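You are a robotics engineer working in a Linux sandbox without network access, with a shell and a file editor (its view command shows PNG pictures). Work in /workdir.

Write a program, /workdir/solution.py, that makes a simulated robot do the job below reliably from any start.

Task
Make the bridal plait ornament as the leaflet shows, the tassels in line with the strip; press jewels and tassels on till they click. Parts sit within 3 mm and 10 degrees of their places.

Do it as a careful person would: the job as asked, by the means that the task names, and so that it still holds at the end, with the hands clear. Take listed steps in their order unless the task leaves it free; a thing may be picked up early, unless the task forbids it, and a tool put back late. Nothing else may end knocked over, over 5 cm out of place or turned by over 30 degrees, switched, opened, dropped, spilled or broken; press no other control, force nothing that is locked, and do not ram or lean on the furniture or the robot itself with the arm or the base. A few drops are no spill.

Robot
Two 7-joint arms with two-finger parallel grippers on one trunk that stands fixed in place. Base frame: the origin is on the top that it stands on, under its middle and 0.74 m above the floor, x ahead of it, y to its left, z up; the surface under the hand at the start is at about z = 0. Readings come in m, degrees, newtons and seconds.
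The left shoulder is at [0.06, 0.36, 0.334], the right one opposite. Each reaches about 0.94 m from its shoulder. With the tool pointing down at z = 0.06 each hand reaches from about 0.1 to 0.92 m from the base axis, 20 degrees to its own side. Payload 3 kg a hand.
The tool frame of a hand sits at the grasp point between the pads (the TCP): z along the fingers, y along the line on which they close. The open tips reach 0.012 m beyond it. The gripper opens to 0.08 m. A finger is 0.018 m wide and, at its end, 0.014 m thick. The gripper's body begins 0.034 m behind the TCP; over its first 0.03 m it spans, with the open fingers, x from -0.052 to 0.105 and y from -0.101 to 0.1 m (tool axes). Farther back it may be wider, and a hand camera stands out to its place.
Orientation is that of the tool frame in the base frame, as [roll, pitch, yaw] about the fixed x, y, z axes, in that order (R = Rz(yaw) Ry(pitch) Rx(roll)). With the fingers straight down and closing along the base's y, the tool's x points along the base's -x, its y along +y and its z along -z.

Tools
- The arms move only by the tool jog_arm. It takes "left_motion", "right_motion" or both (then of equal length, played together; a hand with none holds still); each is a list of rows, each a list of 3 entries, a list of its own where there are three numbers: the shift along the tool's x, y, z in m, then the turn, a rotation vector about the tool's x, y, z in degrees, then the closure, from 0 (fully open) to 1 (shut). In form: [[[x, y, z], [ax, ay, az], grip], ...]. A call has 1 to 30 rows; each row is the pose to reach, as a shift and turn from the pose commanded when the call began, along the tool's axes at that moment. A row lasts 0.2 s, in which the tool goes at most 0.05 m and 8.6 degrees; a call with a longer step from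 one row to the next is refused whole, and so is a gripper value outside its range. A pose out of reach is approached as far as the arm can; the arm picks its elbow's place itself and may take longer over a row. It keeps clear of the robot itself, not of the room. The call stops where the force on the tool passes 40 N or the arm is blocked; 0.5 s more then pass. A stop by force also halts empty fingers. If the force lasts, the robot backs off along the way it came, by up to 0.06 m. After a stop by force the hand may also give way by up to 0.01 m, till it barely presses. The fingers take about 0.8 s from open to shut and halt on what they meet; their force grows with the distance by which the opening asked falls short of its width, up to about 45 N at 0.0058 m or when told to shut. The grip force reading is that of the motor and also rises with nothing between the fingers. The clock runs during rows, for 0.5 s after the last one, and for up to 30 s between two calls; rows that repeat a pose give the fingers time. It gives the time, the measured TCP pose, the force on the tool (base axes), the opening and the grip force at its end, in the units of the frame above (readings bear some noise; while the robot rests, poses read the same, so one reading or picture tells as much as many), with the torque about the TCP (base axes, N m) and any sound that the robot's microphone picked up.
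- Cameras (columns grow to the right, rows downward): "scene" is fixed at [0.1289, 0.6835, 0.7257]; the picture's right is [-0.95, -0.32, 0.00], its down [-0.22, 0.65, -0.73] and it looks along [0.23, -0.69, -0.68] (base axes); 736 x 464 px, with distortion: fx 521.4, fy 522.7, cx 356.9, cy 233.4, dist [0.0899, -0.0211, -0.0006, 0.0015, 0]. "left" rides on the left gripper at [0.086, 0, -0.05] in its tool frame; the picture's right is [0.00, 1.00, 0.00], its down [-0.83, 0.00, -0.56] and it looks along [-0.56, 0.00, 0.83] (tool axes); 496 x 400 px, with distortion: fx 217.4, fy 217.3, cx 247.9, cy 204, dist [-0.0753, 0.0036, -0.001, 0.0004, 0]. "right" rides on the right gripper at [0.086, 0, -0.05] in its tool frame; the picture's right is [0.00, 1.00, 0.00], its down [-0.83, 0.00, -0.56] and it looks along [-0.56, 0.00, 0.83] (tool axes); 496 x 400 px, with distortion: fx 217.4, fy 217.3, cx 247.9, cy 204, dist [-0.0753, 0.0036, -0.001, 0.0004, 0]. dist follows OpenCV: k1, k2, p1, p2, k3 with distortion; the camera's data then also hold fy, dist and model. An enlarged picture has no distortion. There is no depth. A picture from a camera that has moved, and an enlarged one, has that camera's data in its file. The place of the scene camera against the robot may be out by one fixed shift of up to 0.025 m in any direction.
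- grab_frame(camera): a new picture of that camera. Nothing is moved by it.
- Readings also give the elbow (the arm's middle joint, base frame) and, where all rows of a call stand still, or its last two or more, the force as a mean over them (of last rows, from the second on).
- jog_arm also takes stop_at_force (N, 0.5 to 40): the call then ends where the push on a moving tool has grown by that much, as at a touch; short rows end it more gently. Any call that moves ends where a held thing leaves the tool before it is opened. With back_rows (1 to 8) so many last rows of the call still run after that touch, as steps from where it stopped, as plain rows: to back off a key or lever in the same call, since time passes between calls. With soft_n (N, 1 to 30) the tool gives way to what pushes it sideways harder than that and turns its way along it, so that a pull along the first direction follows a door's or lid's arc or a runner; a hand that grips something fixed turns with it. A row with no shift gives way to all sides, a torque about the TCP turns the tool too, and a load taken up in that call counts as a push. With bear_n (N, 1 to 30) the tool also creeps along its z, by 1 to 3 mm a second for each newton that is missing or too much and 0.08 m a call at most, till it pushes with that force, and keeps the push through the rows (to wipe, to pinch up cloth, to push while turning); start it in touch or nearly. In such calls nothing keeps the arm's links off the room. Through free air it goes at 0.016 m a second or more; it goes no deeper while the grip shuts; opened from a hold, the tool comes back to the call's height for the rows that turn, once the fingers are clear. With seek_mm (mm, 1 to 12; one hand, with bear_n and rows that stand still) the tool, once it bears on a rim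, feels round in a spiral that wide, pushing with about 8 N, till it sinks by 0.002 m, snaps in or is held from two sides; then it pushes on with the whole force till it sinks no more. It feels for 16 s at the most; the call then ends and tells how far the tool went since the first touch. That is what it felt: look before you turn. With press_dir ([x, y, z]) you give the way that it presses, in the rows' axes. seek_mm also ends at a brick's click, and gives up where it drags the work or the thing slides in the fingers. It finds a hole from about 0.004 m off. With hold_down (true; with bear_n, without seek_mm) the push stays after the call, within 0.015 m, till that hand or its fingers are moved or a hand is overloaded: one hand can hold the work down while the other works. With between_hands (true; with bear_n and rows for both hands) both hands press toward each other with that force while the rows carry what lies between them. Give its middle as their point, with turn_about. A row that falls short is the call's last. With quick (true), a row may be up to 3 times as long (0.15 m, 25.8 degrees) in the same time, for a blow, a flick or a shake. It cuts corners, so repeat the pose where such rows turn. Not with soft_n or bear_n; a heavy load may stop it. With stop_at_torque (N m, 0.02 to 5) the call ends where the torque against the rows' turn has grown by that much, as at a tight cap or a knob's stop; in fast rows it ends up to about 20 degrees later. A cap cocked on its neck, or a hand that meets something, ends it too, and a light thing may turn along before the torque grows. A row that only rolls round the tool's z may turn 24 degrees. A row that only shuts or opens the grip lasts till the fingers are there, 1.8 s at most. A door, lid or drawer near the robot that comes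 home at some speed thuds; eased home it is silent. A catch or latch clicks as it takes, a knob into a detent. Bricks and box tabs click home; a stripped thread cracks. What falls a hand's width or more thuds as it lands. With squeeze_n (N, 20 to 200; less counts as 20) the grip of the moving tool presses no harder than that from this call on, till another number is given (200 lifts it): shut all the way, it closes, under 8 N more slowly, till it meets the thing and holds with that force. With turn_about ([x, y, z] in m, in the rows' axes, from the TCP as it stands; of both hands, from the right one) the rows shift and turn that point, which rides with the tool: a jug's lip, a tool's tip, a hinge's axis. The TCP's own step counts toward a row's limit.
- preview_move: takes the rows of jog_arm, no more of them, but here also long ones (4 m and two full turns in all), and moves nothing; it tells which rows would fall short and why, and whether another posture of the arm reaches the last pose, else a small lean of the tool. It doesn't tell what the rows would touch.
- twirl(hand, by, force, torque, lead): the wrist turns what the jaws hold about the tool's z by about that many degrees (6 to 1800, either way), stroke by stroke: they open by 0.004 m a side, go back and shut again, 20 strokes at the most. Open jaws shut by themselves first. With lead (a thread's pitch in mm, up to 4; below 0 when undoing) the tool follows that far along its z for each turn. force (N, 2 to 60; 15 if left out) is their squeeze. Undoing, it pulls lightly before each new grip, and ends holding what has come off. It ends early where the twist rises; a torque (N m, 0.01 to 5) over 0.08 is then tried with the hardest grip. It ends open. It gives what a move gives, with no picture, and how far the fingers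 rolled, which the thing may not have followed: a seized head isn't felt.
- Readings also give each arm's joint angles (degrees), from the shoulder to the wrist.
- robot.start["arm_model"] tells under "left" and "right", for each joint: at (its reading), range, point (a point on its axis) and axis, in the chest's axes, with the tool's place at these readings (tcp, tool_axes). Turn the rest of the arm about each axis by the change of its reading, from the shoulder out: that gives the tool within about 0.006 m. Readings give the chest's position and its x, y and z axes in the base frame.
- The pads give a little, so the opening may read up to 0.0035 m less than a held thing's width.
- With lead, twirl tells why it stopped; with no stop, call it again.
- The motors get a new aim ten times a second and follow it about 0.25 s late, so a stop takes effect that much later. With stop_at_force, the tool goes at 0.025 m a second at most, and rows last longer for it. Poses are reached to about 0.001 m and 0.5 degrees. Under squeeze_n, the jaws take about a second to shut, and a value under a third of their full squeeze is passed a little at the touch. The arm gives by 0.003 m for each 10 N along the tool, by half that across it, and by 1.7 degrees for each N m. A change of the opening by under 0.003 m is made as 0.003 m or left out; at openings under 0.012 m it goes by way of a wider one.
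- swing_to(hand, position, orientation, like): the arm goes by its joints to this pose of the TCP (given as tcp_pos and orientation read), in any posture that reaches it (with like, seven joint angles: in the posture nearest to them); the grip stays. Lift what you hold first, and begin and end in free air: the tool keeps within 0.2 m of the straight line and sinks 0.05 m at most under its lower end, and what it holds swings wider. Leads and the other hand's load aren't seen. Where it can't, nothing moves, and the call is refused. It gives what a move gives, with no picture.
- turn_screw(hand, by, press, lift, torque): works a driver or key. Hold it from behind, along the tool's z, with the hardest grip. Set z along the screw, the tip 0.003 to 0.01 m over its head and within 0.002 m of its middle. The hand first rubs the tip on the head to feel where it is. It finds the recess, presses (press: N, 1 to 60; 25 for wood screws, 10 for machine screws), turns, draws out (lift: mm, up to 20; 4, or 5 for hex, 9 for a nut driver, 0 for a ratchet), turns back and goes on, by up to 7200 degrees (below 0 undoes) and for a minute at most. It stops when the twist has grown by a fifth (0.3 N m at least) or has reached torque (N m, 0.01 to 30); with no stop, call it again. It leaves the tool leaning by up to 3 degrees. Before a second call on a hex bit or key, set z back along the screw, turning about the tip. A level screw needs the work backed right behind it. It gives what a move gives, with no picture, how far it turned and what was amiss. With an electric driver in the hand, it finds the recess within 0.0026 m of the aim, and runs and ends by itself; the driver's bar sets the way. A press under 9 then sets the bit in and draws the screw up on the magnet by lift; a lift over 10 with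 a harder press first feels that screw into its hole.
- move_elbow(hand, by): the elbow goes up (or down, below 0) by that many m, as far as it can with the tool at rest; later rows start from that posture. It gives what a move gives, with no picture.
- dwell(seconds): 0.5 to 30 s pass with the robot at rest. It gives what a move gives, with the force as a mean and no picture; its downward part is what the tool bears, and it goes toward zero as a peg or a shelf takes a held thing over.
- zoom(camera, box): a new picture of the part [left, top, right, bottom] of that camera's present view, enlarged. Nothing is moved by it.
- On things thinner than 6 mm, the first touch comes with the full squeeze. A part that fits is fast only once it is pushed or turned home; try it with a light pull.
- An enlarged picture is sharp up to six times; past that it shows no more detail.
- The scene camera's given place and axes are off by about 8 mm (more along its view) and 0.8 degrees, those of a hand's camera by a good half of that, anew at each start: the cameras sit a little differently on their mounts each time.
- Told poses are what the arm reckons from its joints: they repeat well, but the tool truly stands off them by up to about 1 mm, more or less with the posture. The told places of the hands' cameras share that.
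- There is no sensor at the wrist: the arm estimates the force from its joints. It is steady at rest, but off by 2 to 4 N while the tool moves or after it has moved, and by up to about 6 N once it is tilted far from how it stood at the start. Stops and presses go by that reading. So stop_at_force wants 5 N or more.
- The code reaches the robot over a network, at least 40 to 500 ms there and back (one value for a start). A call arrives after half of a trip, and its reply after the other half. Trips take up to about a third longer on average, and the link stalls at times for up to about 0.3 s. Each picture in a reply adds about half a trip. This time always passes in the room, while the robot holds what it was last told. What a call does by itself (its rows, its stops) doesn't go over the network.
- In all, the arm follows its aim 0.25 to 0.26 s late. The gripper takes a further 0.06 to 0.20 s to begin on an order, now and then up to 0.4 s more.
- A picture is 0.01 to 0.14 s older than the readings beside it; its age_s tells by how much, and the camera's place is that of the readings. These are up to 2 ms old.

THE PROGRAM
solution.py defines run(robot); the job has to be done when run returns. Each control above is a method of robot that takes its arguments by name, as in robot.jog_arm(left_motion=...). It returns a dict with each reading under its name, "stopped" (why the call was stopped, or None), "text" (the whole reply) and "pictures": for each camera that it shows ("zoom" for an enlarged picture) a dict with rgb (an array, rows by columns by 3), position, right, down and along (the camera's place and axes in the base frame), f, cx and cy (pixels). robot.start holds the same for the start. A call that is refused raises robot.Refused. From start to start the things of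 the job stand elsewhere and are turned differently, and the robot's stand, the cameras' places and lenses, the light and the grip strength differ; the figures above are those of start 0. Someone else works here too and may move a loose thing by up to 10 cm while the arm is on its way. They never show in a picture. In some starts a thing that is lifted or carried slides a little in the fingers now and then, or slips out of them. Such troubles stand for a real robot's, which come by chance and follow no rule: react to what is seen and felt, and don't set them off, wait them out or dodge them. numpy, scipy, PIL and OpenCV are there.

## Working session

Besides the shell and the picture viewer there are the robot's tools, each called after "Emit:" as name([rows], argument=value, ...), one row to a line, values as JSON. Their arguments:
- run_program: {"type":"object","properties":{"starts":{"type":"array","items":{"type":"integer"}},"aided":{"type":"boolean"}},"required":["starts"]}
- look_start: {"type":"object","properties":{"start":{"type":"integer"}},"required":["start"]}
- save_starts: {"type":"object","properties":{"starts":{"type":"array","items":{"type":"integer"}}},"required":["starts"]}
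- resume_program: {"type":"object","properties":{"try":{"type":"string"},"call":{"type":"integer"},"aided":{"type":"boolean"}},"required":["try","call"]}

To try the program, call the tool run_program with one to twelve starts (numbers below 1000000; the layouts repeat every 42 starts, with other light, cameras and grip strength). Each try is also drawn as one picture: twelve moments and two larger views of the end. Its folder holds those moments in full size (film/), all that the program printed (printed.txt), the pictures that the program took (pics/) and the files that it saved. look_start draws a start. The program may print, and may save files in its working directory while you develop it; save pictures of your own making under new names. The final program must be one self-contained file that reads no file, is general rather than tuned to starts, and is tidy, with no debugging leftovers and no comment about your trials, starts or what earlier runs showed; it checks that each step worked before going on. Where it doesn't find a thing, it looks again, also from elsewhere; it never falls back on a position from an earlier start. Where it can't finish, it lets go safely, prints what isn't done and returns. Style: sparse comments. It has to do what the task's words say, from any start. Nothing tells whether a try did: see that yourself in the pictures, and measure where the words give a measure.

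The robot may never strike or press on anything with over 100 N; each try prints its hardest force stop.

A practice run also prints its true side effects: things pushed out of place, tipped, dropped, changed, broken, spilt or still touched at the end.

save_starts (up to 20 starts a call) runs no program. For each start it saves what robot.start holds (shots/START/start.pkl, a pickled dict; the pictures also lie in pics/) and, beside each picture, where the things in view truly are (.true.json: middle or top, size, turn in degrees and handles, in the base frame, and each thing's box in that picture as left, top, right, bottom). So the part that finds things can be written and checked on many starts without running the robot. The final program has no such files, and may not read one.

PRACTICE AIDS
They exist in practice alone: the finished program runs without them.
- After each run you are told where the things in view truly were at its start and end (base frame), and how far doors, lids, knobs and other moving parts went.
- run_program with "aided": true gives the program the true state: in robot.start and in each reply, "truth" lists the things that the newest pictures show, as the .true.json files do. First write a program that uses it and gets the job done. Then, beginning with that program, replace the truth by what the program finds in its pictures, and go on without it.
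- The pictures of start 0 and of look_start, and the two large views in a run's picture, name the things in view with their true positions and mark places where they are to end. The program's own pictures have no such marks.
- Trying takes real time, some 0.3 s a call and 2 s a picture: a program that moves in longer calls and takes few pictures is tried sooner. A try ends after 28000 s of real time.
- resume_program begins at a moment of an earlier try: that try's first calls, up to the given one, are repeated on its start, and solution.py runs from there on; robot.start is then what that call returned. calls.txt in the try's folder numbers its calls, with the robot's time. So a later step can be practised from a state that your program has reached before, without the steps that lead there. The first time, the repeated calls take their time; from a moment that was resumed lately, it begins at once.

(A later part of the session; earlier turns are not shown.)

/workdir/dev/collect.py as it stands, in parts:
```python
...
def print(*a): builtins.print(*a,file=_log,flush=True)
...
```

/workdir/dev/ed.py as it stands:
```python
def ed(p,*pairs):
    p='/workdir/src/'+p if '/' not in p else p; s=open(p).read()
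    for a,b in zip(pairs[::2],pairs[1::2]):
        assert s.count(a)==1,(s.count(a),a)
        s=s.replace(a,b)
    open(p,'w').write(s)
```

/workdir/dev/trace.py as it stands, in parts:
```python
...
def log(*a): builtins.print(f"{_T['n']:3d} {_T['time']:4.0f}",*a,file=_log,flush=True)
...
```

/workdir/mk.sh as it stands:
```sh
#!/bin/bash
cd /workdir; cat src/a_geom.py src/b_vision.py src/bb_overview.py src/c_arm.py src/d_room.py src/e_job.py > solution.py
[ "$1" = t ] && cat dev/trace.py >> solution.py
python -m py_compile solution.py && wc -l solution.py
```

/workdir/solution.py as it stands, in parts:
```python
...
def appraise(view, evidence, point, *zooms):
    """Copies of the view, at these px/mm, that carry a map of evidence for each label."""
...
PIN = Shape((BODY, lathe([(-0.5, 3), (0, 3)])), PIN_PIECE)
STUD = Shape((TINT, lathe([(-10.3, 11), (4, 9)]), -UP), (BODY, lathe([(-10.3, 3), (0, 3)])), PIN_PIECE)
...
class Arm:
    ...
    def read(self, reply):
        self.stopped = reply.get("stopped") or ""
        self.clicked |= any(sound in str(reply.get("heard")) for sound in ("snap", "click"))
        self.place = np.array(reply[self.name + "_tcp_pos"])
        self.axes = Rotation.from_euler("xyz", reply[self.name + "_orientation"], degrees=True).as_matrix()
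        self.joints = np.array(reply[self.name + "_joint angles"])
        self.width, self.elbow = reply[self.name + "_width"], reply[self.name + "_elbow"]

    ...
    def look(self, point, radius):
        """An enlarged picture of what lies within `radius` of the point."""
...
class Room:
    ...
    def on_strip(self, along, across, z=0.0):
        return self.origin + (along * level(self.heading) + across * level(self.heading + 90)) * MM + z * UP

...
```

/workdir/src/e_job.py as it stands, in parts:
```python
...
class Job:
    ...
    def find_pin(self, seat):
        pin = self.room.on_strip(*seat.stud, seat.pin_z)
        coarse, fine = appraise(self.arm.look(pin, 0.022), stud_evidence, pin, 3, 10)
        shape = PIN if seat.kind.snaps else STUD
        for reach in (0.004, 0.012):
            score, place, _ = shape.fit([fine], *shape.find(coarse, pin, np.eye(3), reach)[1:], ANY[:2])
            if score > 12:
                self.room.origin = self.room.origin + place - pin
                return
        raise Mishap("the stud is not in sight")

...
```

```bash
cd /workdir && cat > dev/jumps.py <<'E'
import glob,re,numpy as np
n=0
for f in sorted(glob.glob('/workdir/runs/*/log.txt')):
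    P=[(l.split()[0],np.array([float(x) for x in l.split('[')[1].split(']')[0].split()])) for l in open(f) if 'pin origin' in l]
    if len(P)<2: continue
    n+=1
    d=[(round(float(np.linalg.norm(b[1]-a[1])),1),b[0]) for a,b in zip(P,P[1:]) if np.linalg.norm(b[1]-a[1])>3]
    ns=sum('stud is not in sight' in l for l in open(f))
    if d or ns: print(f.split('/')[3],d,ns)
print(n)
E
python dev/jumps.py; cat src/bb_overview.py
```

```text
030_start22 [(7.2, '461')] 0
032_start58 [(3.1, '2205')] 0
037_start58 [(3.8, '262'), (4.0, '454')] 0
037_start7 [] 4
038_start18 [(3.0, '617')] 0
038_start20 [(3.0, '502')] 0
039_start5 [] 1
042_start33 [(10.9, '451')] 0
043_start44 [(3.1, '406')] 0
046_start2017 [(3.2, '387')] 0
047_start2023 [(3.2, '427')] 0
047_start2024 [(3.1, '356'), (4.4, '382')] 0
048_start2027 [(4.9, '426')] 0
048_start2028 [(3.0, '356')] 0
048_start2032 [(3.2, '476')] 0
050_start2031 [(13.0, '603')] 0
050_start2035 [(3.8, '402')] 0
82

# ---------------------------------------------------------------- the table seen from above

GRID_CORNER, GRID = np.array([-0.1, -0.8]), (800, 1500)


def cells(points):
    """Row and column on the table's millimetre grid."""
    index = np.clip(np.rint((points[..., :2] - GRID_CORNER) / MM).astype(np.int32), 0, np.int32(GRID) - 1)
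    return index[..., 0], index[..., 1]


def spot(cell, z=0.0):
    return at_height(GRID_CORNER + np.array(cell) * MM, z)


def fill(grid, points, value):
    return cv2.fillConvexPoly(grid, cv2.convexHull(np.column_stack(cells(points)[::-1])), float(value))


def ring_mean(image, inner, outer):
    r = np.hypot(*np.mgrid[-int(outer):int(outer) + 1, -int(outer):int(outer) + 1])
    kernel = np.float32((r >= inner) & (r <= outer))
    return cv2.filter2D(image, -1, kernel / kernel.sum())


def peaks(score, floor, spacing):
    while (top := cv2.minMaxLoc(score))[1] > floor:
        yield top[1], top[3][::-1]
        cv2.circle(score, top[3], spacing, 0, -1)


def blobs(mask, least):
    """Connected areas of at least so many cells, the largest first."""
    _, labels, stats, _ = cv2.connectedComponentsWithStats(np.uint8(mask))
    return [labels == i + 1 for i in np.argsort(-stats[1:, 4]) if stats[i + 1, 4] >= least]


class Part:
    def __init__(self, kind, colour, middle, axes, score):
        self.kind, self.colour, self.score = kind, colour, score
        self.place, self.axes, self.visits = middle - axes @ kind.shape.middle, axes, []
        self.start_afresh()

    def start_afresh(self):
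        """Forget which arms and which tool axes have failed with the part where it lay."""
        self.trouble, self.balks = {"left": 0, "right": 0}, []

    @property
    def pose(self):
        return self.place, self.axes

    @property
    def middle(self):
        return self.place + self.axes @ self.kind.shape.middle

    @property
    def pieces(self):
        return [piece @ self.axes.T + self.place for piece in self.kind.shape.pieces]


class Overview:
    """Pictures from one place, laid out on the table's grid as colour maps."""

    def __init__(self, views):
        self.eye = views[0].place
        names = "pale white black blue red pink orange green stem gold metal pearl body".split()
        maps = {name: np.zeros(GRID, np.float32) for name in names}
        for view in views:
            corners = np.float32([[0, 0], [1, 0], [1, 1], [0, 1]]) * np.float32(view.rgb.shape[1::-1])
            ground = np.array([view.hit(corner, BOARD_Z) for corner in corners])
            warp = cv2.getPerspectiveTransform(corners, np.float32((ground[:, :2] - GRID_CORNER)[:, ::-1] / MM))
            seen = vars(colours(view, ground.mean(0)))
            for name in names:
                cv2.warpPerspective(np.float32(seen[name]), warp, GRID[::-1], maps[name],
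                                    borderMode=cv2.BORDER_TRANSPARENT)
        self.seen = SimpleNamespace(**maps)

    def at(self, cell, z):
        """The point at height z that shows in this cell."""
        return self.eye + (spot(cell, BOARD_Z) - self.eye) * (self.eye[2] - z) / (self.eye[2] - BOARD_Z)

    def lying_at(self, cell):
        """The middle of a small part that shows in this cell, on the board or on the table."""
        around = self.seen.blue[cells(spot(cell) + lathe([(0, 20)]))]
        return self.at(cell, 0.009 + BOARD_Z * (around.mean() > 0.45))

    def shown(self, points):
        return self.eye + (points - self.eye) * (self.eye[2] - BOARD_Z) / (self.eye[2] - points[..., 2:])

    def strips(self):
        """Middle and heading of the long green area on the board; its broad end is the tail."""
        for blob in blobs(morph(self.seen.green, cv2.MORPH_CLOSE, 5) > 0.5, 8000):
            points = np.argwhere(blob)
            mean = points.mean(0)
            axis = np.linalg.eigh(np.cov(points.T))[1][:, 1]
            low, high = np.percentile((points - mean) @ axis, [0.1, 99.9])
            if abs(high - low - STRIP_LENGTH) < 30:
                yield at_height(self.at(mean + axis * (low + high) / 2, STRIP_Z), 0), bearing(axis * (low + high))

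    def wreaths(self):
        seen = self.seen
        hub = morph(ring_mean(seen.white, 3, 6), cv2.MORPH_DILATE, 9)
        for _, kind, colour, _ in PATTERN:
            r, buds = kind.shape.radius / MM, getattr(seen, colour)
            score = np.minimum(ring_mean(buds, r - 7, r - 1) - ring_mean(buds, r + 2, r + 5), 2 * hub)
            stems = ring_mean(seen.stem, r - 14, r - 10) - ring_mean(seen.stem, r - 8, r - 3)
            ceiling = 0.4 + 5 * stems + 0.3 * ring_mean(seen.blue, r + 2, r + 5)
            for top, cell in peaks(np.minimum(score + stems / 2, ceiling), 0.55, 40):
                yield Part(kind, colour, self.at(cell, PEG_Z + 6 * MM), np.eye(3), top)

    def tassels(self):
        seen = self.seen
        brush = ring_mean(seen.black, 0, 10) - ring_mean(seen.black, 21, 25)
        on_board = morph(seen.blue, cv2.MORPH_BLACKHAT, 25) * (1 - seen.black)
        metal = ring_mean(np.maximum(seen.metal, on_board) * (1 - seen.green), 0, 5)
        for top, cell in peaks(brush, 0.5, 18):
            def gilding(yaw):
                return metal[cells(spot(cell) - np.outer([0.02, 0.026, 0.045, 0.051], level(yaw)))].mean()
            yaw = max(range(0, 360, 4), key=gilding)
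            if (score := min(top, gilding(yaw) + 0.2)) > 0.5:
                yield Part(TASSEL, None, self.lying_at(cell - 21 * level(yaw)[:2]), turn(yaw * UP), score)

    def uncovered(self, parts):
        free = np.ones(GRID, np.float32)
        for piece in (piece for part in parts for piece in part.pieces):
            fill(free, self.shown(piece), 0)
        return morph(free, cv2.MORPH_ERODE, 5)

    def jewels(self, others):
        seen = self.seen
        solid = seen.body * (1 - seen.green) * (1 - seen.red) * self.uncovered(others)
        unknown = (1 - seen.stem) * self.uncovered(part for part in others if part.kind is JEWEL)
        gems = {colour: ring_mean(getattr(seen, colour) * unknown, 0, 5) for colour in ("red", "green")}
        crown = np.minimum(np.maximum(*gems.values()), 1.8 * ring_mean(seen.pearl, 6, 10))
        lump = ring_mean(solid, 0, 10) - ring_mean(solid, 14, 18) + 0.3 * crown
        lump = np.minimum(lump, 1.2 * ring_mean(seen.gold * solid, 0, 9) + 2 * crown)
        for top, cell in peaks(np.maximum(lump, crown), 0.5, 17):
            window = np.s_[cell[0] - 4:cell[0] + 5, cell[1] - 4:cell[1] + 5]
            colour = max(gems, key=lambda c: gems[c][window].sum()) if crown[window].max(initial=0) > 0.45 else None
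            yield Part(JEWEL, colour, self.lying_at(cell), np.eye(3), top)

    def parts(self, fitted):
        found = distinct([*self.wreaths(), *self.tassels()], fitted)
        return found + distinct(self.jewels(found + fitted), fitted)


def distinct(parts, known=()):
    """The parts, less the known ones and weaker sightings of the same thing."""
    kept = list(known)
    for part in sorted(parts, key=lambda part: -part.score):
        if all(other.kind.name != part.kind.name or apart(other.middle, part.middle) > 0.016 for other in kept):
            kept.append(part)
    return kept[len(known):]
```

```bash
cd /workdir && cp -r src bak/src6 && cat dev/ed.py && python - <<'E'
exec(open('dev/ed.py').read())
ed('src/e_job.py','''        pin = self.room.on_strip(*seat.stud, seat.pin_z)
        coarse, fine = appraise(self.arm.look(pin, 0.022), stud_evidence, pin, 3, 10)
        shape = PIN if seat.kind.snaps else STUD
        for reach in (0.004, 0.012):
''','''        pin, shape = self.room.on_strip(*seat.stud, seat.pin_z), PIN if seat.kind.snaps else STUD
        for reach in (0.004, 0.012, 0.02):
            coarse, fine = appraise(self.arm.look(pin, reach + 0.018), stud_evidence, pin, 3, 10)
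''')
E
./mk.sh t; grep -n "def find_pin" -A10 solution.py
```

```text
def ed(p,*pairs):
    p='/workdir/src/'+p if '/' not in p else p; s=open(p).read()
    for a,b in zip(pairs[::2],pairs[1::2]):
        assert s.count(a)==1,(s.count(a),a)
        s=s.replace(a,b)
    open(p,'w').write(s)
1752 solution.py
1530:    def find_pin(self, seat):
1531-        pin, shape = self.room.on_strip(*seat.stud, seat.pin_z), PIN if seat.kind.snaps else STUD
1532-        for reach in (0.004, 0.012, 0.02):
1533-            coarse, fine = appraise(self.arm.look(pin, reach + 0.018), stud_evidence, pin, 3, 10)
1534-            score, place, _ = shape.fit([fine], *shape.find(coarse, pin, np.eye(3), reach)[1:], ANY[:2])
1535-            if score > 12:
1536-                self.room.origin = self.room.origin + place - pin
1537-                return
1538-        raise Mishap("the stud is not in sight")
1539-
1540-    def fit_on(self, seat):
```

Emit:
run_program(starts=[2037,2038,2039,2040,2041,2042], aided=true)

```text
start 2037: the program ran to its end; ended at 704 s after 522 calls; force stops 0; side effects: none; picture: runs/051_start2037/film.png
truly, at the start (base frame, m): large bud wreath middle [0.448, -0.013, 0.028], turned -90.0 degrees; large bud wreath middle [0.448, 0.242, 0.028], turned -59.0 degrees; medium bud wreath middle [0.448, -0.183, 0.028], turned -28.0 degrees; medium bud wreath middle [0.448, 0.157, 0.028], turned 3.0 degrees; small bud wreath middle [0.448, -0.098, 0.028], turned 34.0 degrees; small bud wreath middle [0.448, 0.072, 0.028], turned 65.0 degrees; jewel middle [0.254, -0.377, 0.007], turned 157.0 degrees; jewel middle [0.16, -0.11, 0.007], turned -98.0 degrees; jewel middle [0.201, -0.133, 0.007], turned -10.0 degrees; jewel middle [0.317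, -0.339, 0.019], turned 66.0 degrees; jewel middle [0.184, 0.093, 0.007], turned -81.0 degrees; jewel middle [0.264, 0.106, 0.019], turned 37.0 degrees; tassel middle [0.214, 0.262, 0.017], turned 64.0 degrees; tassel middle [0.319, 0.178, 0.022], turned -8.0 degrees; tassel middle [0.359, 0.278, 0.022], turned -12.0 degrees; plait ornament leaflet middle [0.626, -0.037, 0.133], turned -90.0 degrees
truly, at the end (base frame, m): large bud wreath middle [0.354, -0.248, 0.025], turned -134.0 degrees; large bud wreath middle [0.354, -0.184, 0.025], turned -102.0 degrees; medium bud wreath middle [0.353, -0.125, 0.025], turned 2.0 degrees; medium bud wreath middle [0.353, -0.069, 0.025], turned -11.0 degrees; small bud wreath middle [0.352, -0.019, 0.025], turned 64.0 degrees; small bud wreath middle [0.351, 0.027, 0.025], turned 20.0 degrees; jewel middle [0.353, -0.125, 0.038], turned 150.0 degrees; jewel middle [0.353, -0.07, 0.038], turned -56.0 degrees; jewel middle [0.352, -0.019, 0.038], turned 52.0 degrees; jewel middle [0.353, -0.184, 0.038], turned 83.0 degrees; jewel middle [0.354, -0.248, 0.038], turned -102.0 degrees; jewel middle [0.352, 0.027, 0.038], turned 23.0 degrees; tassel middle [0.377, 0.097, 0.031], turned -89.0 degrees; tassel middle [0.351, 0.126, 0.031], turned -90.0 degrees; tassel middle [0.326, 0.096, 0.031], turned -90.0 degrees
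The ornament is complete.

start 2038: the program ran to its end; ended at 750 s after 484 calls; force stops 0; side effects: none; picture: runs/051_start2038/film.png
truly, at the start (base frame, m): large bud wreath middle [0.448, -0.113, 0.028], turned -90.0 degrees; large bud wreath middle [0.448, 0.142, 0.028], turned -59.0 degrees; medium bud wreath middle [0.448, -0.283, 0.028], turned -28.0 degrees; medium bud wreath middle [0.448, 0.057, 0.028], turned 3.0 degrees; small bud wreath middle [0.448, -0.198, 0.028], turned 34.0 degrees; small bud wreath middle [0.448, -0.028, 0.028], turned 65.0 degrees; jewel middle [0.166, -0.218, 0.007], turned -15.0 degrees; jewel middle [0.202, -0.28, 0.007], turned -5.0 degrees; jewel middle [0.182, -0.414, 0.007], turned 162.0 degrees; jewel middle [0.258, -0.135, 0.019], turned 128.0 degrees; jewel middle [0.371, 0.121, 0.019], turned 73.0 degrees; jewel middle [0.203, -0.118, 0.007], turned 67.0 degrees; tassel middle [0.307, 0.144, 0.022], turned 64.0 degrees; tassel middle [0.163, 0.072, 0.01], turned -96.0 degrees; tassel middle [0.536, 0.162, 0.01], turned 142.0 degrees; plait ornament leaflet middle [0.612, -0.103, 0.133], turned -92.0 degrees
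truly, at the end (base frame, m): large bud wreath middle [0.352, -0.346, 0.025], turned -120.0 degrees; large bud wreath middle [0.353, -0.283, 0.025], turned -105.0 degrees; medium bud wreath middle [0.353, -0.222, 0.025], turned -73.0 degrees; medium bud wreath middle [0.353, -0.168, 0.025], turned -26.0 degrees; small bud wreath middle [0.353, -0.118, 0.025], turned 78.0 degrees; small bud wreath middle [0.353, -0.071, 0.025], turned 109.0 degrees; jewel middle [0.353, -0.117, 0.038], turned 14.0 degrees; jewel middle [0.353, -0.168, 0.038], turned 56.0 degrees; jewel middle [0.353, -0.223, 0.038], turned 95.0 degrees; jewel middle [0.353, -0.071, 0.038], turned -112.0 degrees; jewel middle [0.352, -0.346, 0.038], turned -33.0 degrees; jewel middle [0.353, -0.282, 0.038], turned 127.0 degrees; tassel middle [0.353, 0.028, 0.031], turned -89.0 degrees; tassel middle [0.327, -0.001, 0.031], turned -89.0 degrees; tassel middle [0.38, -0.002, 0.031], turned -91.0 degrees
The ornament is complete.

start 2039: the program ran to its end; ended at 626 s after 527 calls; force stops 0; side effects: none; picture: runs/051_start2039/film.png
truly, at the start (base frame, m): large bud wreath middle [0.448, -0.063, 0.028], turned -90.0 degrees; large bud wreath middle [0.448, 0.192, 0.028], turned -59.0 degrees; medium bud wreath middle [0.448, -0.233, 0.028], turned -28.0 degrees; medium bud wreath middle [0.448, 0.107, 0.028], turned 3.0 degrees; small bud wreath middle [0.448, -0.148, 0.028], turned 34.0 degrees; small bud wreath middle [0.448, 0.022, 0.028], turned 65.0 degrees; jewel middle [0.25, -0.126, 0.019], turned 61.0 degrees; jewel middle [0.168, -0.348, 0.007], turned 108.0 degrees; jewel middle [0.29, -0.178, 0.019], turned 76.0 degrees; jewel middle [0.43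, -0.363, 0.019], turned -59.0 degrees; jewel middle [0.189, -0.125, 0.007], turned 36.0 degrees; jewel middle [0.182, -0.061, 0.007], turned 143.0 degrees; tassel middle [0.185, 0.19, 0.01], turned -45.0 degrees; tassel middle [0.188, 0.045, 0.01], turned 26.0 degrees; tassel middle [0.342, 0.119, 0.022], turned 165.0 degrees; plait ornament leaflet middle [0.614, -0.103, 0.133], turned -86.0 degrees
truly, at the end (base frame, m): large bud wreath middle [0.355, -0.295, 0.025], turned -179.0 degrees; large bud wreath middle [0.355, -0.231, 0.025], turned -89.0 degrees; medium bud wreath middle [0.354, -0.172, 0.025], turned -74.0 degrees; medium bud wreath middle [0.354, -0.117, 0.025], turned -12.0 degrees; small bud wreath middle [0.354, -0.066, 0.025], turned 66.0 degrees; small bud wreath middle [0.353, -0.02, 0.025], turned 110.0 degrees; jewel middle [0.353, -0.066, 0.038], turned 76.0 degrees; jewel middle [0.354, -0.231, 0.038], turned 149.0 degrees; jewel middle [0.354, -0.171, 0.038], turned 76.0 degrees; jewel middle [0.354, -0.116, 0.038], turned -59.0 degrees; jewel middle [0.355, -0.295, 0.038], turned -14.0 degrees; jewel middle [0.353, -0.02, 0.038], turned 173.0 degrees; tassel middle [0.379, 0.05, 0.031], turned -90.0 degrees; tassel middle [0.327, 0.05, 0.031], turned -90.0 degrees; tassel middle [0.353, 0.08, 0.031], turned -90.0 degrees
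The ornament is complete.

start 2040: the program ran to its end; ended at 565 s after 471 calls; force stops 0; side effects: none; picture: runs/051_start2040/film.png
truly, at the start (base frame, m): large bud wreath middle [0.448, 0.037, 0.028], turned -90.0 degrees; large bud wreath middle [0.448, 0.292, 0.028], turned -59.0 degrees; medium bud wreath middle [0.448, -0.133, 0.028], turned -28.0 degrees; medium bud wreath middle [0.448, 0.207, 0.028], turned 3.0 degrees; small bud wreath middle [0.448, -0.048, 0.028], turned 34.0 degrees; small bud wreath middle [0.448, 0.122, 0.028], turned 65.0 degrees; jewel middle [0.236, -0.156, 0.019], turned -77.0 degrees; jewel middle [0.254, -0.235, 0.019], turned -26.0 degrees; jewel middle [0.427, -0.205, 0.019], turned -44.0 degrees; jewel middle [0.235, 0.01, 0.019], turned -147.0 degrees; jewel middle [0.371, -0.287, 0.019], turned -4.0 degrees; jewel middle [0.175, -0.216, 0.007], turned 78.0 degrees; tassel middle [0.175, 0.175, 0.01], turned -136.0 degrees; tassel middle [0.193, 0.048, 0.016], turned 1.0 degrees; tassel middle [0.211, 0.267, 0.01], turned -86.0 degrees; plait ornament leaflet middle [0.617, 0.016, 0.133], turned -93.0 degrees
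truly, at the end (base frame, m): large bud wreath middle [0.353, -0.198, 0.025], turned -120.0 degrees; large bud wreath middle [0.353, -0.134, 0.025], turned -72.0 degrees; medium bud wreath middle [0.352, -0.075, 0.025], turned 18.0 degrees; medium bud wreath middle [0.352, -0.02, 0.025], turned -12.0 degrees; small bud wreath middle [0.352, 0.031, 0.025], turned 79.0 degrees; small bud wreath middle [0.352, 0.077, 0.025], turned -39.0 degrees; jewel middle [0.353, 0.031, 0.038], turned -62.0 degrees; jewel middle [0.353, -0.019, 0.038], turned -14.0 degrees; jewel middle [0.353, -0.074, 0.038], turned -44.0 degrees; jewel middle [0.352, 0.077, 0.038], turned -121.0 degrees; jewel middle [0.353, -0.198, 0.038], turned -4.0 degrees; jewel middle [0.353, -0.134, 0.038], turned 93.0 degrees; tassel middle [0.352, 0.177, 0.031], turned -90.0 degrees; tassel middle [0.326, 0.147, 0.031], turned -90.0 degrees; tassel middle [0.378, 0.147, 0.031], turned -90.0 degrees
The ornament is complete.

start 2041: the program ran to its end; ended at 667 s after 523 calls; force stops 0; side effects: none; picture: runs/051_start2041/film.png
truly, at the start (base frame, m): large bud wreath middle [0.448, -0.113, 0.028], turned -90.0 degrees; large bud wreath middle [0.448, 0.142, 0.028], turned -59.0 degrees; medium bud wreath middle [0.448, -0.283, 0.028], turned -28.0 degrees; medium bud wreath middle [0.448, 0.057, 0.028], turned 3.0 degrees; small bud wreath middle [0.448, -0.198, 0.028], turned 34.0 degrees; small bud wreath middle [0.448, -0.028, 0.028], turned 65.0 degrees; jewel middle [0.286, -0.186, 0.019], turned 24.0 degrees; jewel middle [0.193, 0.119, 0.007], turned 27.0 degrees; jewel middle [0.201, -0.094, 0.007], turned 3.0 degrees; jewel middle [0.16, -0.167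, 0.01], turned -114.0 degrees; jewel middle [0.276, -0.326, 0.019], turned -7.0 degrees; jewel middle [0.212, -0.3, 0.012], turned 130.0 degrees; tassel middle [0.294, 0.159, 0.022], turned -37.0 degrees; tassel middle [0.154, -0.189, 0.01], turned -174.0 degrees; tassel middle [0.164, -0.001, 0.01], turned -15.0 degrees; plait ornament leaflet middle [0.628, -0.127, 0.133], turned -90.0 degrees
truly, at the end (base frame, m): large bud wreath middle [0.354, -0.348, 0.025], turned 180.0 degrees; large bud wreath middle [0.354, -0.284, 0.025], turned -119.0 degrees; medium bud wreath middle [0.354, -0.224, 0.025], turned -58.0 degrees; medium bud wreath middle [0.353, -0.17, 0.025], turned -25.0 degrees; small bud wreath middle [0.352, -0.119, 0.025], turned 64.0 degrees; small bud wreath middle [0.352, -0.073, 0.025], turned 35.0 degrees; jewel middle [0.353, -0.119, 0.038], turned 40.0 degrees; jewel middle [0.352, -0.073, 0.038], turned -18.0 degrees; jewel middle [0.354, -0.348, 0.038], turned -72.0 degrees; jewel middle [0.354, -0.284, 0.038], turned 95.0 degrees; jewel middle [0.353, -0.224, 0.038], turned 8.0 degrees; jewel middle [0.353, -0.169, 0.038], turned 156.0 degrees; tassel middle [0.352, 0.027, 0.031], turned -89.0 degrees; tassel middle [0.378, -0.003, 0.031], turned -91.0 degrees; tassel middle [0.325, -0.003, 0.031], turned -89.0 degrees
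The ornament is complete.

start 2042: the program ran to its end; ended at 684 s after 566 calls; force stops 0; side effects: none; picture: runs/051_start2042/film.png
truly, at the start (base frame, m): large bud wreath middle [0.448, -0.013, 0.028], turned -90.0 degrees; large bud wreath middle [0.448, 0.242, 0.028], turned -59.0 degrees; medium bud wreath middle [0.448, -0.183, 0.028], turned -28.0 degrees; medium bud wreath middle [0.448, 0.157, 0.028], turned 3.0 degrees; small bud wreath middle [0.448, -0.098, 0.028], turned 34.0 degrees; small bud wreath middle [0.448, 0.072, 0.028], turned 65.0 degrees; jewel middle [0.418, -0.277, 0.019], turned 145.0 degrees; jewel middle [0.186, -0.129, 0.007], turned 72.0 degrees; jewel middle [0.209, -0.082, 0.007], turned -69.0 degrees; jewel middle [0.465, -0.264, 0.019], turned -102.0 degrees; jewel middle [0.182, 0.188, 0.007], turned 94.0 degrees; jewel middle [0.207, -0.249, 0.01], turned 91.0 degrees; tassel middle [0.168, 0.255, 0.01], turned 109.0 degrees; tassel middle [0.276, 0.258, 0.022], turned -92.0 degrees; tassel middle [0.236, 0.108, 0.022], turned -99.0 degrees; plait ornament leaflet middle [0.631, -0.056, 0.133], turned -90.0 degrees
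truly, at the end (base frame, m): large bud wreath middle [0.354, -0.247, 0.025], turned -121.0 degrees; large bud wreath middle [0.354, -0.183, 0.025], turned -102.0 degrees; medium bud wreath middle [0.353, -0.124, 0.025], turned -13.0 degrees; medium bud wreath middle [0.353, -0.069, 0.025], turned -12.0 degrees; small bud wreath middle [0.352, -0.018, 0.025], turned 64.0 degrees; small bud wreath middle [0.352, 0.028, 0.025], turned -11.0 degrees; jewel middle [0.354, -0.123, 0.038], turned 145.0 degrees; jewel middle [0.353, -0.068, 0.038], turned -62.0 degrees; jewel middle [0.353, -0.018, 0.038], turned 5.0 degrees; jewel middle [0.353, 0.028, 0.038], turned -91.0 degrees; jewel middle [0.354, -0.247, 0.038], turned 138.0 degrees; jewel middle [0.354, -0.183, 0.038], turned -14.0 degrees; tassel middle [0.379, 0.098, 0.031], turned -90.0 degrees; tassel middle [0.326, 0.097, 0.031], turned -88.0 degrees; tassel middle [0.352, 0.128, 0.031], turned -89.0 degrees
The ornament is complete.
```

```bash
cd /workdir; python dev/sum.py 051 400
```

```text
##### 051_start2037 522  703 END 10 real 641 cpu 46 MB 521 []
  red jewel 4 | 333:relay(w20 t0>0)
  tassel 1 | 422:Slipped stopped in row 11 (right hand): the held thing left the tool; ; fits=2
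  tassel 3 | 481:relay(w68.5 t0>0)
##### 051_start2038 484  750 END 13 real 647 cpu 45 MB 520 []
  red jewel 4 | 325:relay(w20 t46>42); previews=9
##### 051_start2039 527  626 END 13 real 603 cpu 54 MB 521 []
  orange wreath 1 | 103:Lost the wreath is not where it was; 116:Lost the wreath is not where it was
  orange wreath 5 | 233:Lost the wreath is not where it was
  green jewel 5 | 382:relay(w20 t-30>-25); 407:slide[2.9, 0.5, -0.7]t0
  red jewel 6 | 417:Lost the jewel is not where it was; 427:Setback the left arm fell short
##### 051_start2040 471  565 END 11 real 540 cpu 42 MB 523 []
  tassel 2 | 407:relay(w20 t0>-15)
##### 051_start2041 523  667 END 11 real 632 cpu 51 MB 521 []
  green jewel 3 | 311:relay(w20 t-25>-33)
  green jewel 5 | 366:Hemmed no way to take the jewel; 374:relay(w13.5 t30>30); 389:relay(w20 t30>-33)
##### 051_start2042 566  684 END 14 real 645 cpu 58 MB 522 []
  green jewel 3 | 311:relay(w20 t-33>52); 312:Setback the left arm fell short; 321:relay(w20 t42>-33); 337:relay(w20 t42>-25); previews=6
  green jewel 5 | 394:relay(w20 t0>52)
  red jewel 6 | previews=24
  tassel 3 | 527:relay(w20 t-15>-15)
```

Emit:
run_program(starts=[2043,2044,2045,2046,2047,2048], aided=true)

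```text
start 2043: the program ran to its end; ended at 246 s after 215 calls; force stops 0; side effects: none; picture: runs/052_start2043/film.png
truly, at the start (base frame, m): large bud wreath middle [0.448, -0.113, 0.028], turned -90.0 degrees; large bud wreath middle [0.448, 0.142, 0.028], turned -59.0 degrees; medium bud wreath middle [0.448, -0.283, 0.028], turned -28.0 degrees; medium bud wreath middle [0.448, 0.057, 0.028], turned 3.0 degrees; small bud wreath middle [0.448, -0.198, 0.028], turned 34.0 degrees; small bud wreath middle [0.448, -0.028, 0.028], turned 65.0 degrees; jewel middle [0.429, -0.359, 0.019], turned -140.0 degrees; jewel middle [0.376, 0.11, 0.019], turned -77.0 degrees; jewel middle [0.176, -0.415, 0.007], turned 140.0 degrees; jewel middle [0.178, -0.184, 0.007], turned -63.0 degrees; jewel middle [0.246, -0.074, 0.019], turned 15.0 degrees; jewel middle [0.256, -0.214, 0.019], turned -152.0 degrees; tassel middle [0.253, 0.189, 0.022], turned -23.0 degrees; tassel middle [0.323, 0.152, 0.022], turned -100.0 degrees; tassel middle [0.171, 0.103, 0.01], turned -103.0 degrees; plait ornament leaflet middle [0.621, -0.13, 0.133], turned -87.0 degrees
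truly, at the end (base frame, m): large bud wreath middle [0.448, -0.113, 0.028], turned -90.0 degrees; large bud wreath middle [0.448, 0.142, 0.028], turned -59.0 degrees; medium bud wreath middle [0.448, -0.283, 0.028], turned -28.0 degrees; medium bud wreath middle [0.448, 0.057, 0.028], turned 3.0 degrees; small bud wreath middle [0.448, -0.198, 0.028], turned 34.0 degrees; small bud wreath middle [0.448, -0.028, 0.028], turned 65.0 degrees; jewel middle [0.429, -0.359, 0.019], turned -140.0 degrees; jewel middle [0.376, 0.11, 0.019], turned -77.0 degrees; jewel middle [0.176, -0.415, 0.007], turned 140.0 degrees; jewel middle [0.178, -0.184, 0.007], turned -63.0 degrees; jewel middle [0.246, -0.074, 0.019], turned 15.0 degrees; jewel middle [0.256, -0.214, 0.019], turned -152.0 degrees; tassel middle [0.253, 0.189, 0.022], turned -23.0 degrees; tassel middle [0.323, 0.152, 0.022], turned -100.0 degrees; tassel middle [0.171, 0.103, 0.01], turned -103.0 degrees
Not done: orange wreath on stud 1, white wreath on stud 2, pink wreath on stud 3, white wreath on stud 4, orange wreath on stud 5, white wreath on stud 6, green jewel on stud 1, red jewel on stud 2, green jewel on stud 3, red jewel on stud 4, green jewel on stud 5, red jewel on stud 6, tassel 1, tassel 2, tassel 3

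start 2044: the program ran to its end; ended at 674 s after 513 calls; force stops 0; side effects: none; picture: runs/052_start2044/film.png
truly, at the start (base frame, m): large bud wreath middle [0.448, 0.087, 0.028], turned -90.0 degrees; large bud wreath middle [0.448, 0.342, 0.028], turned -59.0 degrees; medium bud wreath middle [0.448, -0.083, 0.028], turned -28.0 degrees; medium bud wreath middle [0.448, 0.257, 0.028], turned 3.0 degrees; small bud wreath middle [0.448, 0.002, 0.028], turned 34.0 degrees; small bud wreath middle [0.448, 0.172, 0.028], turned 65.0 degrees; jewel middle [0.198, -0.045, 0.007], turned 10.0 degrees; jewel middle [0.338, 0.282, 0.019], turned 144.0 degrees; jewel middle [0.245, -0.026, 0.019], turned -72.0 degrees; jewel middle [0.236, 0.326, 0.019], turned -170.0 degrees; jewel middle [0.184, 0.081, 0.007], turned -165.0 degrees; tassel middle [0.531, 0.367, 0.01], turned -124.0 degrees; tassel middle [0.239, 0.134, 0.022], turned -167.0 degrees; tassel middle [0.198, 0.218, 0.01], turned -75.0 degrees; plait ornament leaflet middle [0.623, 0.058, 0.133], turned -93.0 degrees; plait strip middle [0.353, 0.01, 0.025], turned -90.0 degrees
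truly, at the end (base frame, m): large bud wreath middle [0.352, -0.149, 0.025], turned -120.0 degrees; large bud wreath middle [0.352, -0.084, 0.025], turned -120.0 degrees; medium bud wreath middle [0.353, -0.025, 0.025], turned 17.0 degrees; medium bud wreath middle [0.353, 0.03, 0.025], turned -19.0 degrees; small bud wreath middle [0.354, 0.08, 0.025], turned 6.0 degrees; small bud wreath middle [0.354, 0.126, 0.025], turned -40.0 degrees; jewel middle [0.353, -0.025, 0.038], turned 53.0 degrees; jewel middle [0.354, 0.126, 0.038], turned 129.0 degrees; jewel middle [0.353, 0.08, 0.038], turned -73.0 degrees; jewel middle [0.353, -0.085, 0.038], turned -43.0 degrees; jewel middle [0.352, -0.149, 0.038], turned 129.0 degrees; jewel middle [0.353, 0.03, 0.038], turned -180.0 degrees; tassel middle [0.38, 0.196, 0.031], turned -90.0 degrees; tassel middle [0.353, 0.226, 0.031], turned -88.0 degrees; tassel middle [0.328, 0.196, 0.031], turned -90.0 degrees
The ornament is complete.

start 2045: the program ran to its end; ended at 668 s after 526 calls; force stops 0; side effects: none; picture: runs/052_start2045/film.png
truly, at the start (base frame, m): large bud wreath middle [0.448, -0.013, 0.028], turned -90.0 degrees; large bud wreath middle [0.448, 0.242, 0.028], turned -59.0 degrees; medium bud wreath middle [0.448, -0.183, 0.028], turned -28.0 degrees; medium bud wreath middle [0.448, 0.157, 0.028], turned 3.0 degrees; small bud wreath middle [0.448, -0.098, 0.028], turned 34.0 degrees; small bud wreath middle [0.448, 0.072, 0.028], turned 65.0 degrees; jewel middle [0.181, -0.016, 0.007], turned -63.0 degrees; jewel middle [0.308, 0.161, 0.019], turned 36.0 degrees; jewel middle [0.212, -0.361, 0.012], turned -6.0 degrees; jewel middle [0.206, -0.311,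 0.01], turned -85.0 degrees; jewel middle [0.204, -0.245, 0.007], turned 31.0 degrees; jewel middle [0.224, 0.027, 0.019], turned 2.0 degrees; tassel middle [0.243, 0.276, 0.022], turned -124.0 degrees; tassel middle [0.338, 0.267, 0.022], turned 61.0 degrees; tassel middle [0.193, 0.123, 0.01], turned -58.0 degrees; plait ornament leaflet middle [0.617, -0.012, 0.133], turned -93.0 degrees
truly, at the end (base frame, m): large bud wreath middle [0.356, -0.249, 0.025], turned -134.0 degrees; large bud wreath middle [0.356, -0.186, 0.025], turned -103.0 degrees; medium bud wreath middle [0.355, -0.126, 0.025], turned 18.0 degrees; medium bud wreath middle [0.354, -0.071, 0.025], turned 35.0 degrees; small bud wreath middle [0.354, -0.021, 0.025], turned 80.0 degrees; small bud wreath middle [0.353, 0.025, 0.025], turned 35.0 degrees; jewel middle [0.354, -0.021, 0.038], turned -77.0 degrees; jewel middle [0.355, -0.071, 0.038], turned 30.0 degrees; jewel middle [0.356, -0.25, 0.038], turned 61.0 degrees; jewel middle [0.356, -0.186, 0.038], turned 106.0 degrees; jewel middle [0.355, -0.126, 0.038], turned -44.0 degrees; jewel middle [0.354, 0.025, 0.038], turned 1.0 degrees; tassel middle [0.38, 0.095, 0.031], turned -91.0 degrees; tassel middle [0.328, 0.095, 0.031], turned -90.0 degrees; tassel middle [0.353, 0.125, 0.031], turned -90.0 degrees
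The ornament is complete.

start 2046: the program ran to its end; ended at 674 s after 547 calls; force stops 0; side effects: none; picture: runs/052_start2046/film.png
truly, at the start (base frame, m): large bud wreath middle [0.448, 0.087, 0.028], turned -90.0 degrees; large bud wreath middle [0.448, 0.342, 0.028], turned -59.0 degrees; medium bud wreath middle [0.448, -0.083, 0.028], turned -28.0 degrees; medium bud wreath middle [0.448, 0.257, 0.028], turned 3.0 degrees; small bud wreath middle [0.448, 0.002, 0.028], turned 34.0 degrees; small bud wreath middle [0.448, 0.172, 0.028], turned 65.0 degrees; jewel middle [0.286, 0.166, 0.019], turned 179.0 degrees; jewel middle [0.198, 0.212, 0.007], turned -24.0 degrees; jewel middle [0.203, -0.164, 0.01], turned 91.0 degrees; jewel middle [0.166, 0.132, 0.007], turned 120.0 degrees; jewel middle [0.419, -0.17, 0.019], turned 126.0 degrees; jewel middle [0.209, -0.057, 0.007], turned -83.0 degrees; tassel middle [0.329, 0.307, 0.022], turned 178.0 degrees; tassel middle [0.328, 0.389, 0.022], turned -107.0 degrees; tassel middle [0.198, 0.352, 0.01], turned 54.0 degrees; plait ornament leaflet middle [0.602, 0.053, 0.133], turned -91.0 degrees
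truly, at the end (base frame, m): large bud wreath middle [0.355, -0.149, 0.025], turned -133.0 degrees; large bud wreath middle [0.355, -0.085, 0.025], turned -119.0 degrees; medium bud wreath middle [0.353, -0.026, 0.025], turned 18.0 degrees; medium bud wreath middle [0.353, 0.029, 0.025], turned -12.0 degrees; small bud wreath middle [0.352, 0.08, 0.025], turned 94.0 degrees; small bud wreath middle [0.353, 0.126, 0.025], turned 110.0 degrees; jewel middle [0.353, 0.08, 0.038], turned 149.0 degrees; jewel middle [0.353, 0.126, 0.038], turned -85.0 degrees; jewel middle [0.354, -0.149, 0.038], turned 91.0 degrees; jewel middle [0.354, -0.085, 0.038], turned 91.0 degrees; jewel middle [0.354, -0.026, 0.038], turned 126.0 degrees; jewel middle [0.353, 0.029, 0.038], turned -8.0 degrees; tassel middle [0.352, 0.225, 0.031], turned -91.0 degrees; tassel middle [0.378, 0.195, 0.031], turned -90.0 degrees; tassel middle [0.326, 0.195, 0.031], turned -89.0 degrees
The ornament is complete.

start 2047: the program ran to its end; ended at 817 s after 616 calls; force stops 0; side effects: none; picture: runs/052_start2047/film.png
truly, at the start (base frame, m): large bud wreath middle [0.448, -0.013, 0.028], turned -90.0 degrees; large bud wreath middle [0.448, 0.242, 0.028], turned -59.0 degrees; medium bud wreath middle [0.448, -0.183, 0.028], turned -28.0 degrees; medium bud wreath middle [0.448, 0.157, 0.028], turned 3.0 degrees; small bud wreath middle [0.448, -0.098, 0.028], turned 34.0 degrees; small bud wreath middle [0.448, 0.072, 0.028], turned 65.0 degrees; jewel middle [0.436, -0.292, 0.019], turned 53.0 degrees; jewel middle [0.189, 0.159, 0.007], turned -21.0 degrees; jewel middle [0.248, -0.255, 0.019], turned 126.0 degrees; jewel middle [0.204, -0.022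, 0.007], turned -1.0 degrees; jewel middle [0.187, -0.158, 0.007], turned 59.0 degrees; jewel middle [0.3, -0.406, 0.007], turned 45.0 degrees; tassel middle [0.336, 0.246, 0.022], turned -153.0 degrees; tassel middle [0.291, 0.172, 0.022], turned 25.0 degrees; tassel middle [0.199, 0.268, 0.01], turned 112.0 degrees; plait ornament leaflet middle [0.614, -0.009, 0.133], turned -92.0 degrees
truly, at the end (base frame, m): large bud wreath middle [0.353, -0.245, 0.025], turned -135.0 degrees; large bud wreath middle [0.353, -0.181, 0.025], turned -90.0 degrees; medium bud wreath middle [0.353, -0.122, 0.025], turned 2.0 degrees; medium bud wreath middle [0.351, -0.067, 0.025], turned -27.0 degrees; small bud wreath middle [0.351, -0.016, 0.025], turned 80.0 degrees; small bud wreath middle [0.351, 0.03, 0.025], turned 110.0 degrees; jewel middle [0.353, -0.245, 0.038], turned 38.0 degrees; jewel middle [0.352, -0.066, 0.038], turned 14.0 degrees; jewel middle [0.352, -0.121, 0.038], turned 141.0 degrees; jewel middle [0.351, 0.03, 0.038], turned 75.0 degrees; jewel middle [0.351, -0.016, 0.038], turned 90.0 degrees; jewel middle [0.352, -0.181, 0.038], turned -42.0 degrees; tassel middle [0.324, 0.1, 0.031], turned -89.0 degrees; tassel middle [0.35, 0.13, 0.031], turned -89.0 degrees; tassel middle [0.376, 0.1, 0.031], turned -89.0 degrees
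The ornament is complete.

start 2048: the program ran to its end; ended at 786 s after 521 calls; force stops 0; side effects: none; picture: runs/052_start2048/film.png
truly, at the start (base frame, m): large bud wreath middle [0.448, -0.013, 0.028], turned -90.0 degrees; large bud wreath middle [0.448, 0.242, 0.028], turned -59.0 degrees; medium bud wreath middle [0.448, -0.183, 0.028], turned -28.0 degrees; medium bud wreath middle [0.448, 0.157, 0.028], turned 3.0 degrees; small bud wreath middle [0.448, -0.098, 0.028], turned 34.0 degrees; small bud wreath middle [0.448, 0.072, 0.028], turned 65.0 degrees; jewel middle [0.167, 0.179, 0.007], turned -24.0 degrees; jewel middle [0.198, 0.138, 0.007], turned 131.0 degrees; jewel middle [0.254, -0.383, 0.007], turned 154.0 degrees; jewel middle [0.289, -0.295, 0.019], turned -98.0 degrees; jewel middle [0.257, 0.021, 0.019], turned -149.0 degrees; jewel middle [0.163, -0.161, 0.007], turned 23.0 degrees; tassel middle [0.235, 0.293, 0.022], turned 179.0 degrees; tassel middle [0.239, 0.201, 0.022], turned 98.0 degrees; tassel middle [0.181, 0.054, 0.01], turned 162.0 degrees; plait ornament leaflet middle [0.609, -0.032, 0.133], turned -92.0 degrees
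truly, at the end (base frame, m): large bud wreath middle [0.353, -0.247, 0.025], turned -150.0 degrees; large bud wreath middle [0.353, -0.183, 0.025], turned -103.0 degrees; medium bud wreath middle [0.354, -0.124, 0.025], turned 19.0 degrees; medium bud wreath middle [0.353, -0.068, 0.025], turned -19.0 degrees; small bud wreath middle [0.353, -0.017, 0.025], turned 79.0 degrees; small bud wreath middle [0.353, 0.028, 0.025], turned 109.0 degrees; jewel middle [0.354, -0.247, 0.038], turned 18.0 degrees; jewel middle [0.353, 0.028, 0.038], turned 86.0 degrees; jewel middle [0.354, -0.123, 0.038], turned 139.0 degrees; jewel middle [0.354, -0.183, 0.038], turned -98.0 degrees; jewel middle [0.354, -0.018, 0.038], turned -164.0 degrees; jewel middle [0.354, -0.068, 0.038], turned 54.0 degrees; tassel middle [0.38, 0.098, 0.031], turned -91.0 degrees; tassel middle [0.354, 0.128, 0.031], turned -91.0 degrees; tassel middle [0.328, 0.098, 0.031], turned -92.0 degrees
The ornament is complete.
```

```bash
cd /workdir && python dev/sum.py 052 400; cat runs/052_start2043/log.txt | cut -c1-200| head -30; cut -c1-150 runs/052_start2043/calls.txt | head -70; cat dev/tr.py
```

```text
##### 052_start2043 215  246 END 4 real 160 cpu 11 MB 552 ['orange wreath on stud 1', 'white wreath on stud 2', 'pink wreath on stud 3', 'white wreath on stud 4', 'orange wreath on stud 5', 'white wreath on stud 6', 'gre
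##### 052_start2044 513  674 END 14 real 573 cpu 41 MB 521 []
  tassel 2 | 449:Slipped stopped in row 7 (right hand): the held thing left the tool; t; fits=2
##### 052_start2045 526  668 END 7 real 602 cpu 46 MB 518 []
  green jewel 5 | 349:relay(w20 t-15>-25); 365:relay(w20 t42>-25)
  red jewel 6 | 401:relay(w20 t-15>-33)
  tassel 3 | 491:relay(w68.5 t0>0)
##### 052_start2046 547  674 END 17 real 598 cpu 49 MB 520 []
  red jewel 6 | 405:relay(w20 t0>52)
  tassel 2 | 478:relay(w68.5 t-30>-25)
  tassel 3 | 536:slide[-0.3, -2.4, 1.5]t3
##### 052_start2047 616  817 END 21 real 719 cpu 70 MB 520 []
  orange wreath 5 | 214:Lost the wreath is not where it was
  red jewel 2 | 313:slide[2.5, 0.2, 0.2]t0
  green jewel 3 | 334:relay(w20 t-33>52); 339:Setback the grip on the jewel failed; 345:Lost the jewel is not where it was; 363:relay(w20 t-33>52); 383:relay(w20 t0>52)
  red jewel 4 | 436:slide[2.4, -0.1, 0.1]t0
  green jewel 5 | 448:relay(w20 t-33>52); 463:relay(w20 t-15>52)
  tassel 3 | 577:relay(w13.5 t-33>-33)
##### 052_start2048 521  786 END 19 real 638 cpu 42 MB 519 []
  tassel 1 | 414:relay(w20 t0>0)
  tassel 3 | 485:relay(w20 t0>0)
215  246 END 4 real 160 cpu 11 MB 552 ['orange wreath on stud 1', 'white wreath on stud 2', 'pink wreath on stud 3', 'white wreath on stud 4', 'orange wreath on stud 5', 'white wreath on stud 6', 'gre
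1 1.1 s jog_arm
2 3.0 s swing_to
3 5.2 s swing_to
4 7.1 s swing_to
5 7.4 s zoom
6 7.8 s zoom
7 8.3 s zoom
8 8.7 s zoom
9 9.2 s zoom
10 9.6 s zoom
11 11.7 s swing_to
12 13.6 s swing_to
13 13.8 s zoom
14 14.3 s zoom
15 14.7 s zoom
16 15.1 s zoom
17 15.6 s zoom
18 16.0 s zoom
19 17.9 s swing_to
20 21.8 s swing_to
21 23.8 s jog_arm
22 24.0 s preview_move
23 27.4 s jog_arm
24 27.7 s zoom
25 28.2 s zoom
26 28.7 s zoom
27 29.2 s preview_move
28 32.4 s jog_arm
29 32.7 s zoom
30 33.1 s zoom
31 33.6 s zoom
32 34.1 s preview_move
33 36.5 s jog_arm
34 36.8 s zoom
35 37.2 s zoom
36 37.7 s zoom
37 38.2 s preview_move
38 41.6 s jog_arm
39 41.9 s zoom
40 42.3 s zoom
41 42.8 s zoom
42 43.3 s preview_move
43 46.7 s jog_arm
44 48.0 s move_elbow
45 48.3 s zoom
46 48.8 s zoom
47 49.3 s zoom
48 49.7 s preview_move
49 51.6 s jog_arm
50 51.9 s zoom
51 52.4 s zoom
52 52.8 s zoom
53 53.4 s preview_move
54 59.2 s jog_arm
55 60.9 s jog_arm
56 64.1 s swing_to
57 66.5 s swing_to
58 66.7 s zoom
59 67.2 s zoom
60 67.6 s zoom
61 68.0 s zoom
62 68.5 s zoom
63 68.9 s zoom
64 71.5 s swing_to
65 73.9 s swing_to
66 74.2 s zoom
67 74.6 s zoom
68 75.0 s zoom
69 75.5 s zoom
70 75.9 s zoom
exec(open('/workdir/dev/lib.py').read())
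def trace(run):
    f=open(sorted(glob.glob(f'/workdir/runs/{run}*/trace.pkl'),key=len)[0],'rb'); out=[]
    while 1:
        try: out.append(pickle.load(f))
        except Exception: return casts(out)
def casts(T):
    if len(T)>=12:
        C={T[i]['arm']:colour_cast([view(e) for e in T[i:i+6]]) for i in (0,6)}
        for e in T: e['cast']=C[e['arm']]
    return T
def view(e):
    p=dict(e['pic']); p['rgb']=cv2.imdecode(p['rgb'],1); return View(p,e['mount'],e.get('cast',(0,0)))
if __name__=='__main__' and sys.argv[0].endswith('tr.py'):
    T=trace(sys.argv[1]); ims=[]
    for e in T:
        if str(e['n']) in sys.argv[3:] or e['tag'] in sys.argv[3:] or any('-' in a and int(a.split('-')[0])<=e['n']<=int(a.split('-')[1]) for a in sys.argv[3:]):
            im=gam(view(e).rgb); k=300/max(im.shape); im=cv2.resize(im,None,fx=k,fy=k,interpolation=cv2.INTER_AREA); cv2.putText(im,f"{e['n']} {e['tag']}",(3,14),0,.5,(255,255,0)); ims.append(im)
    sheet(ims[:30],int(sys.argv[2]))
```

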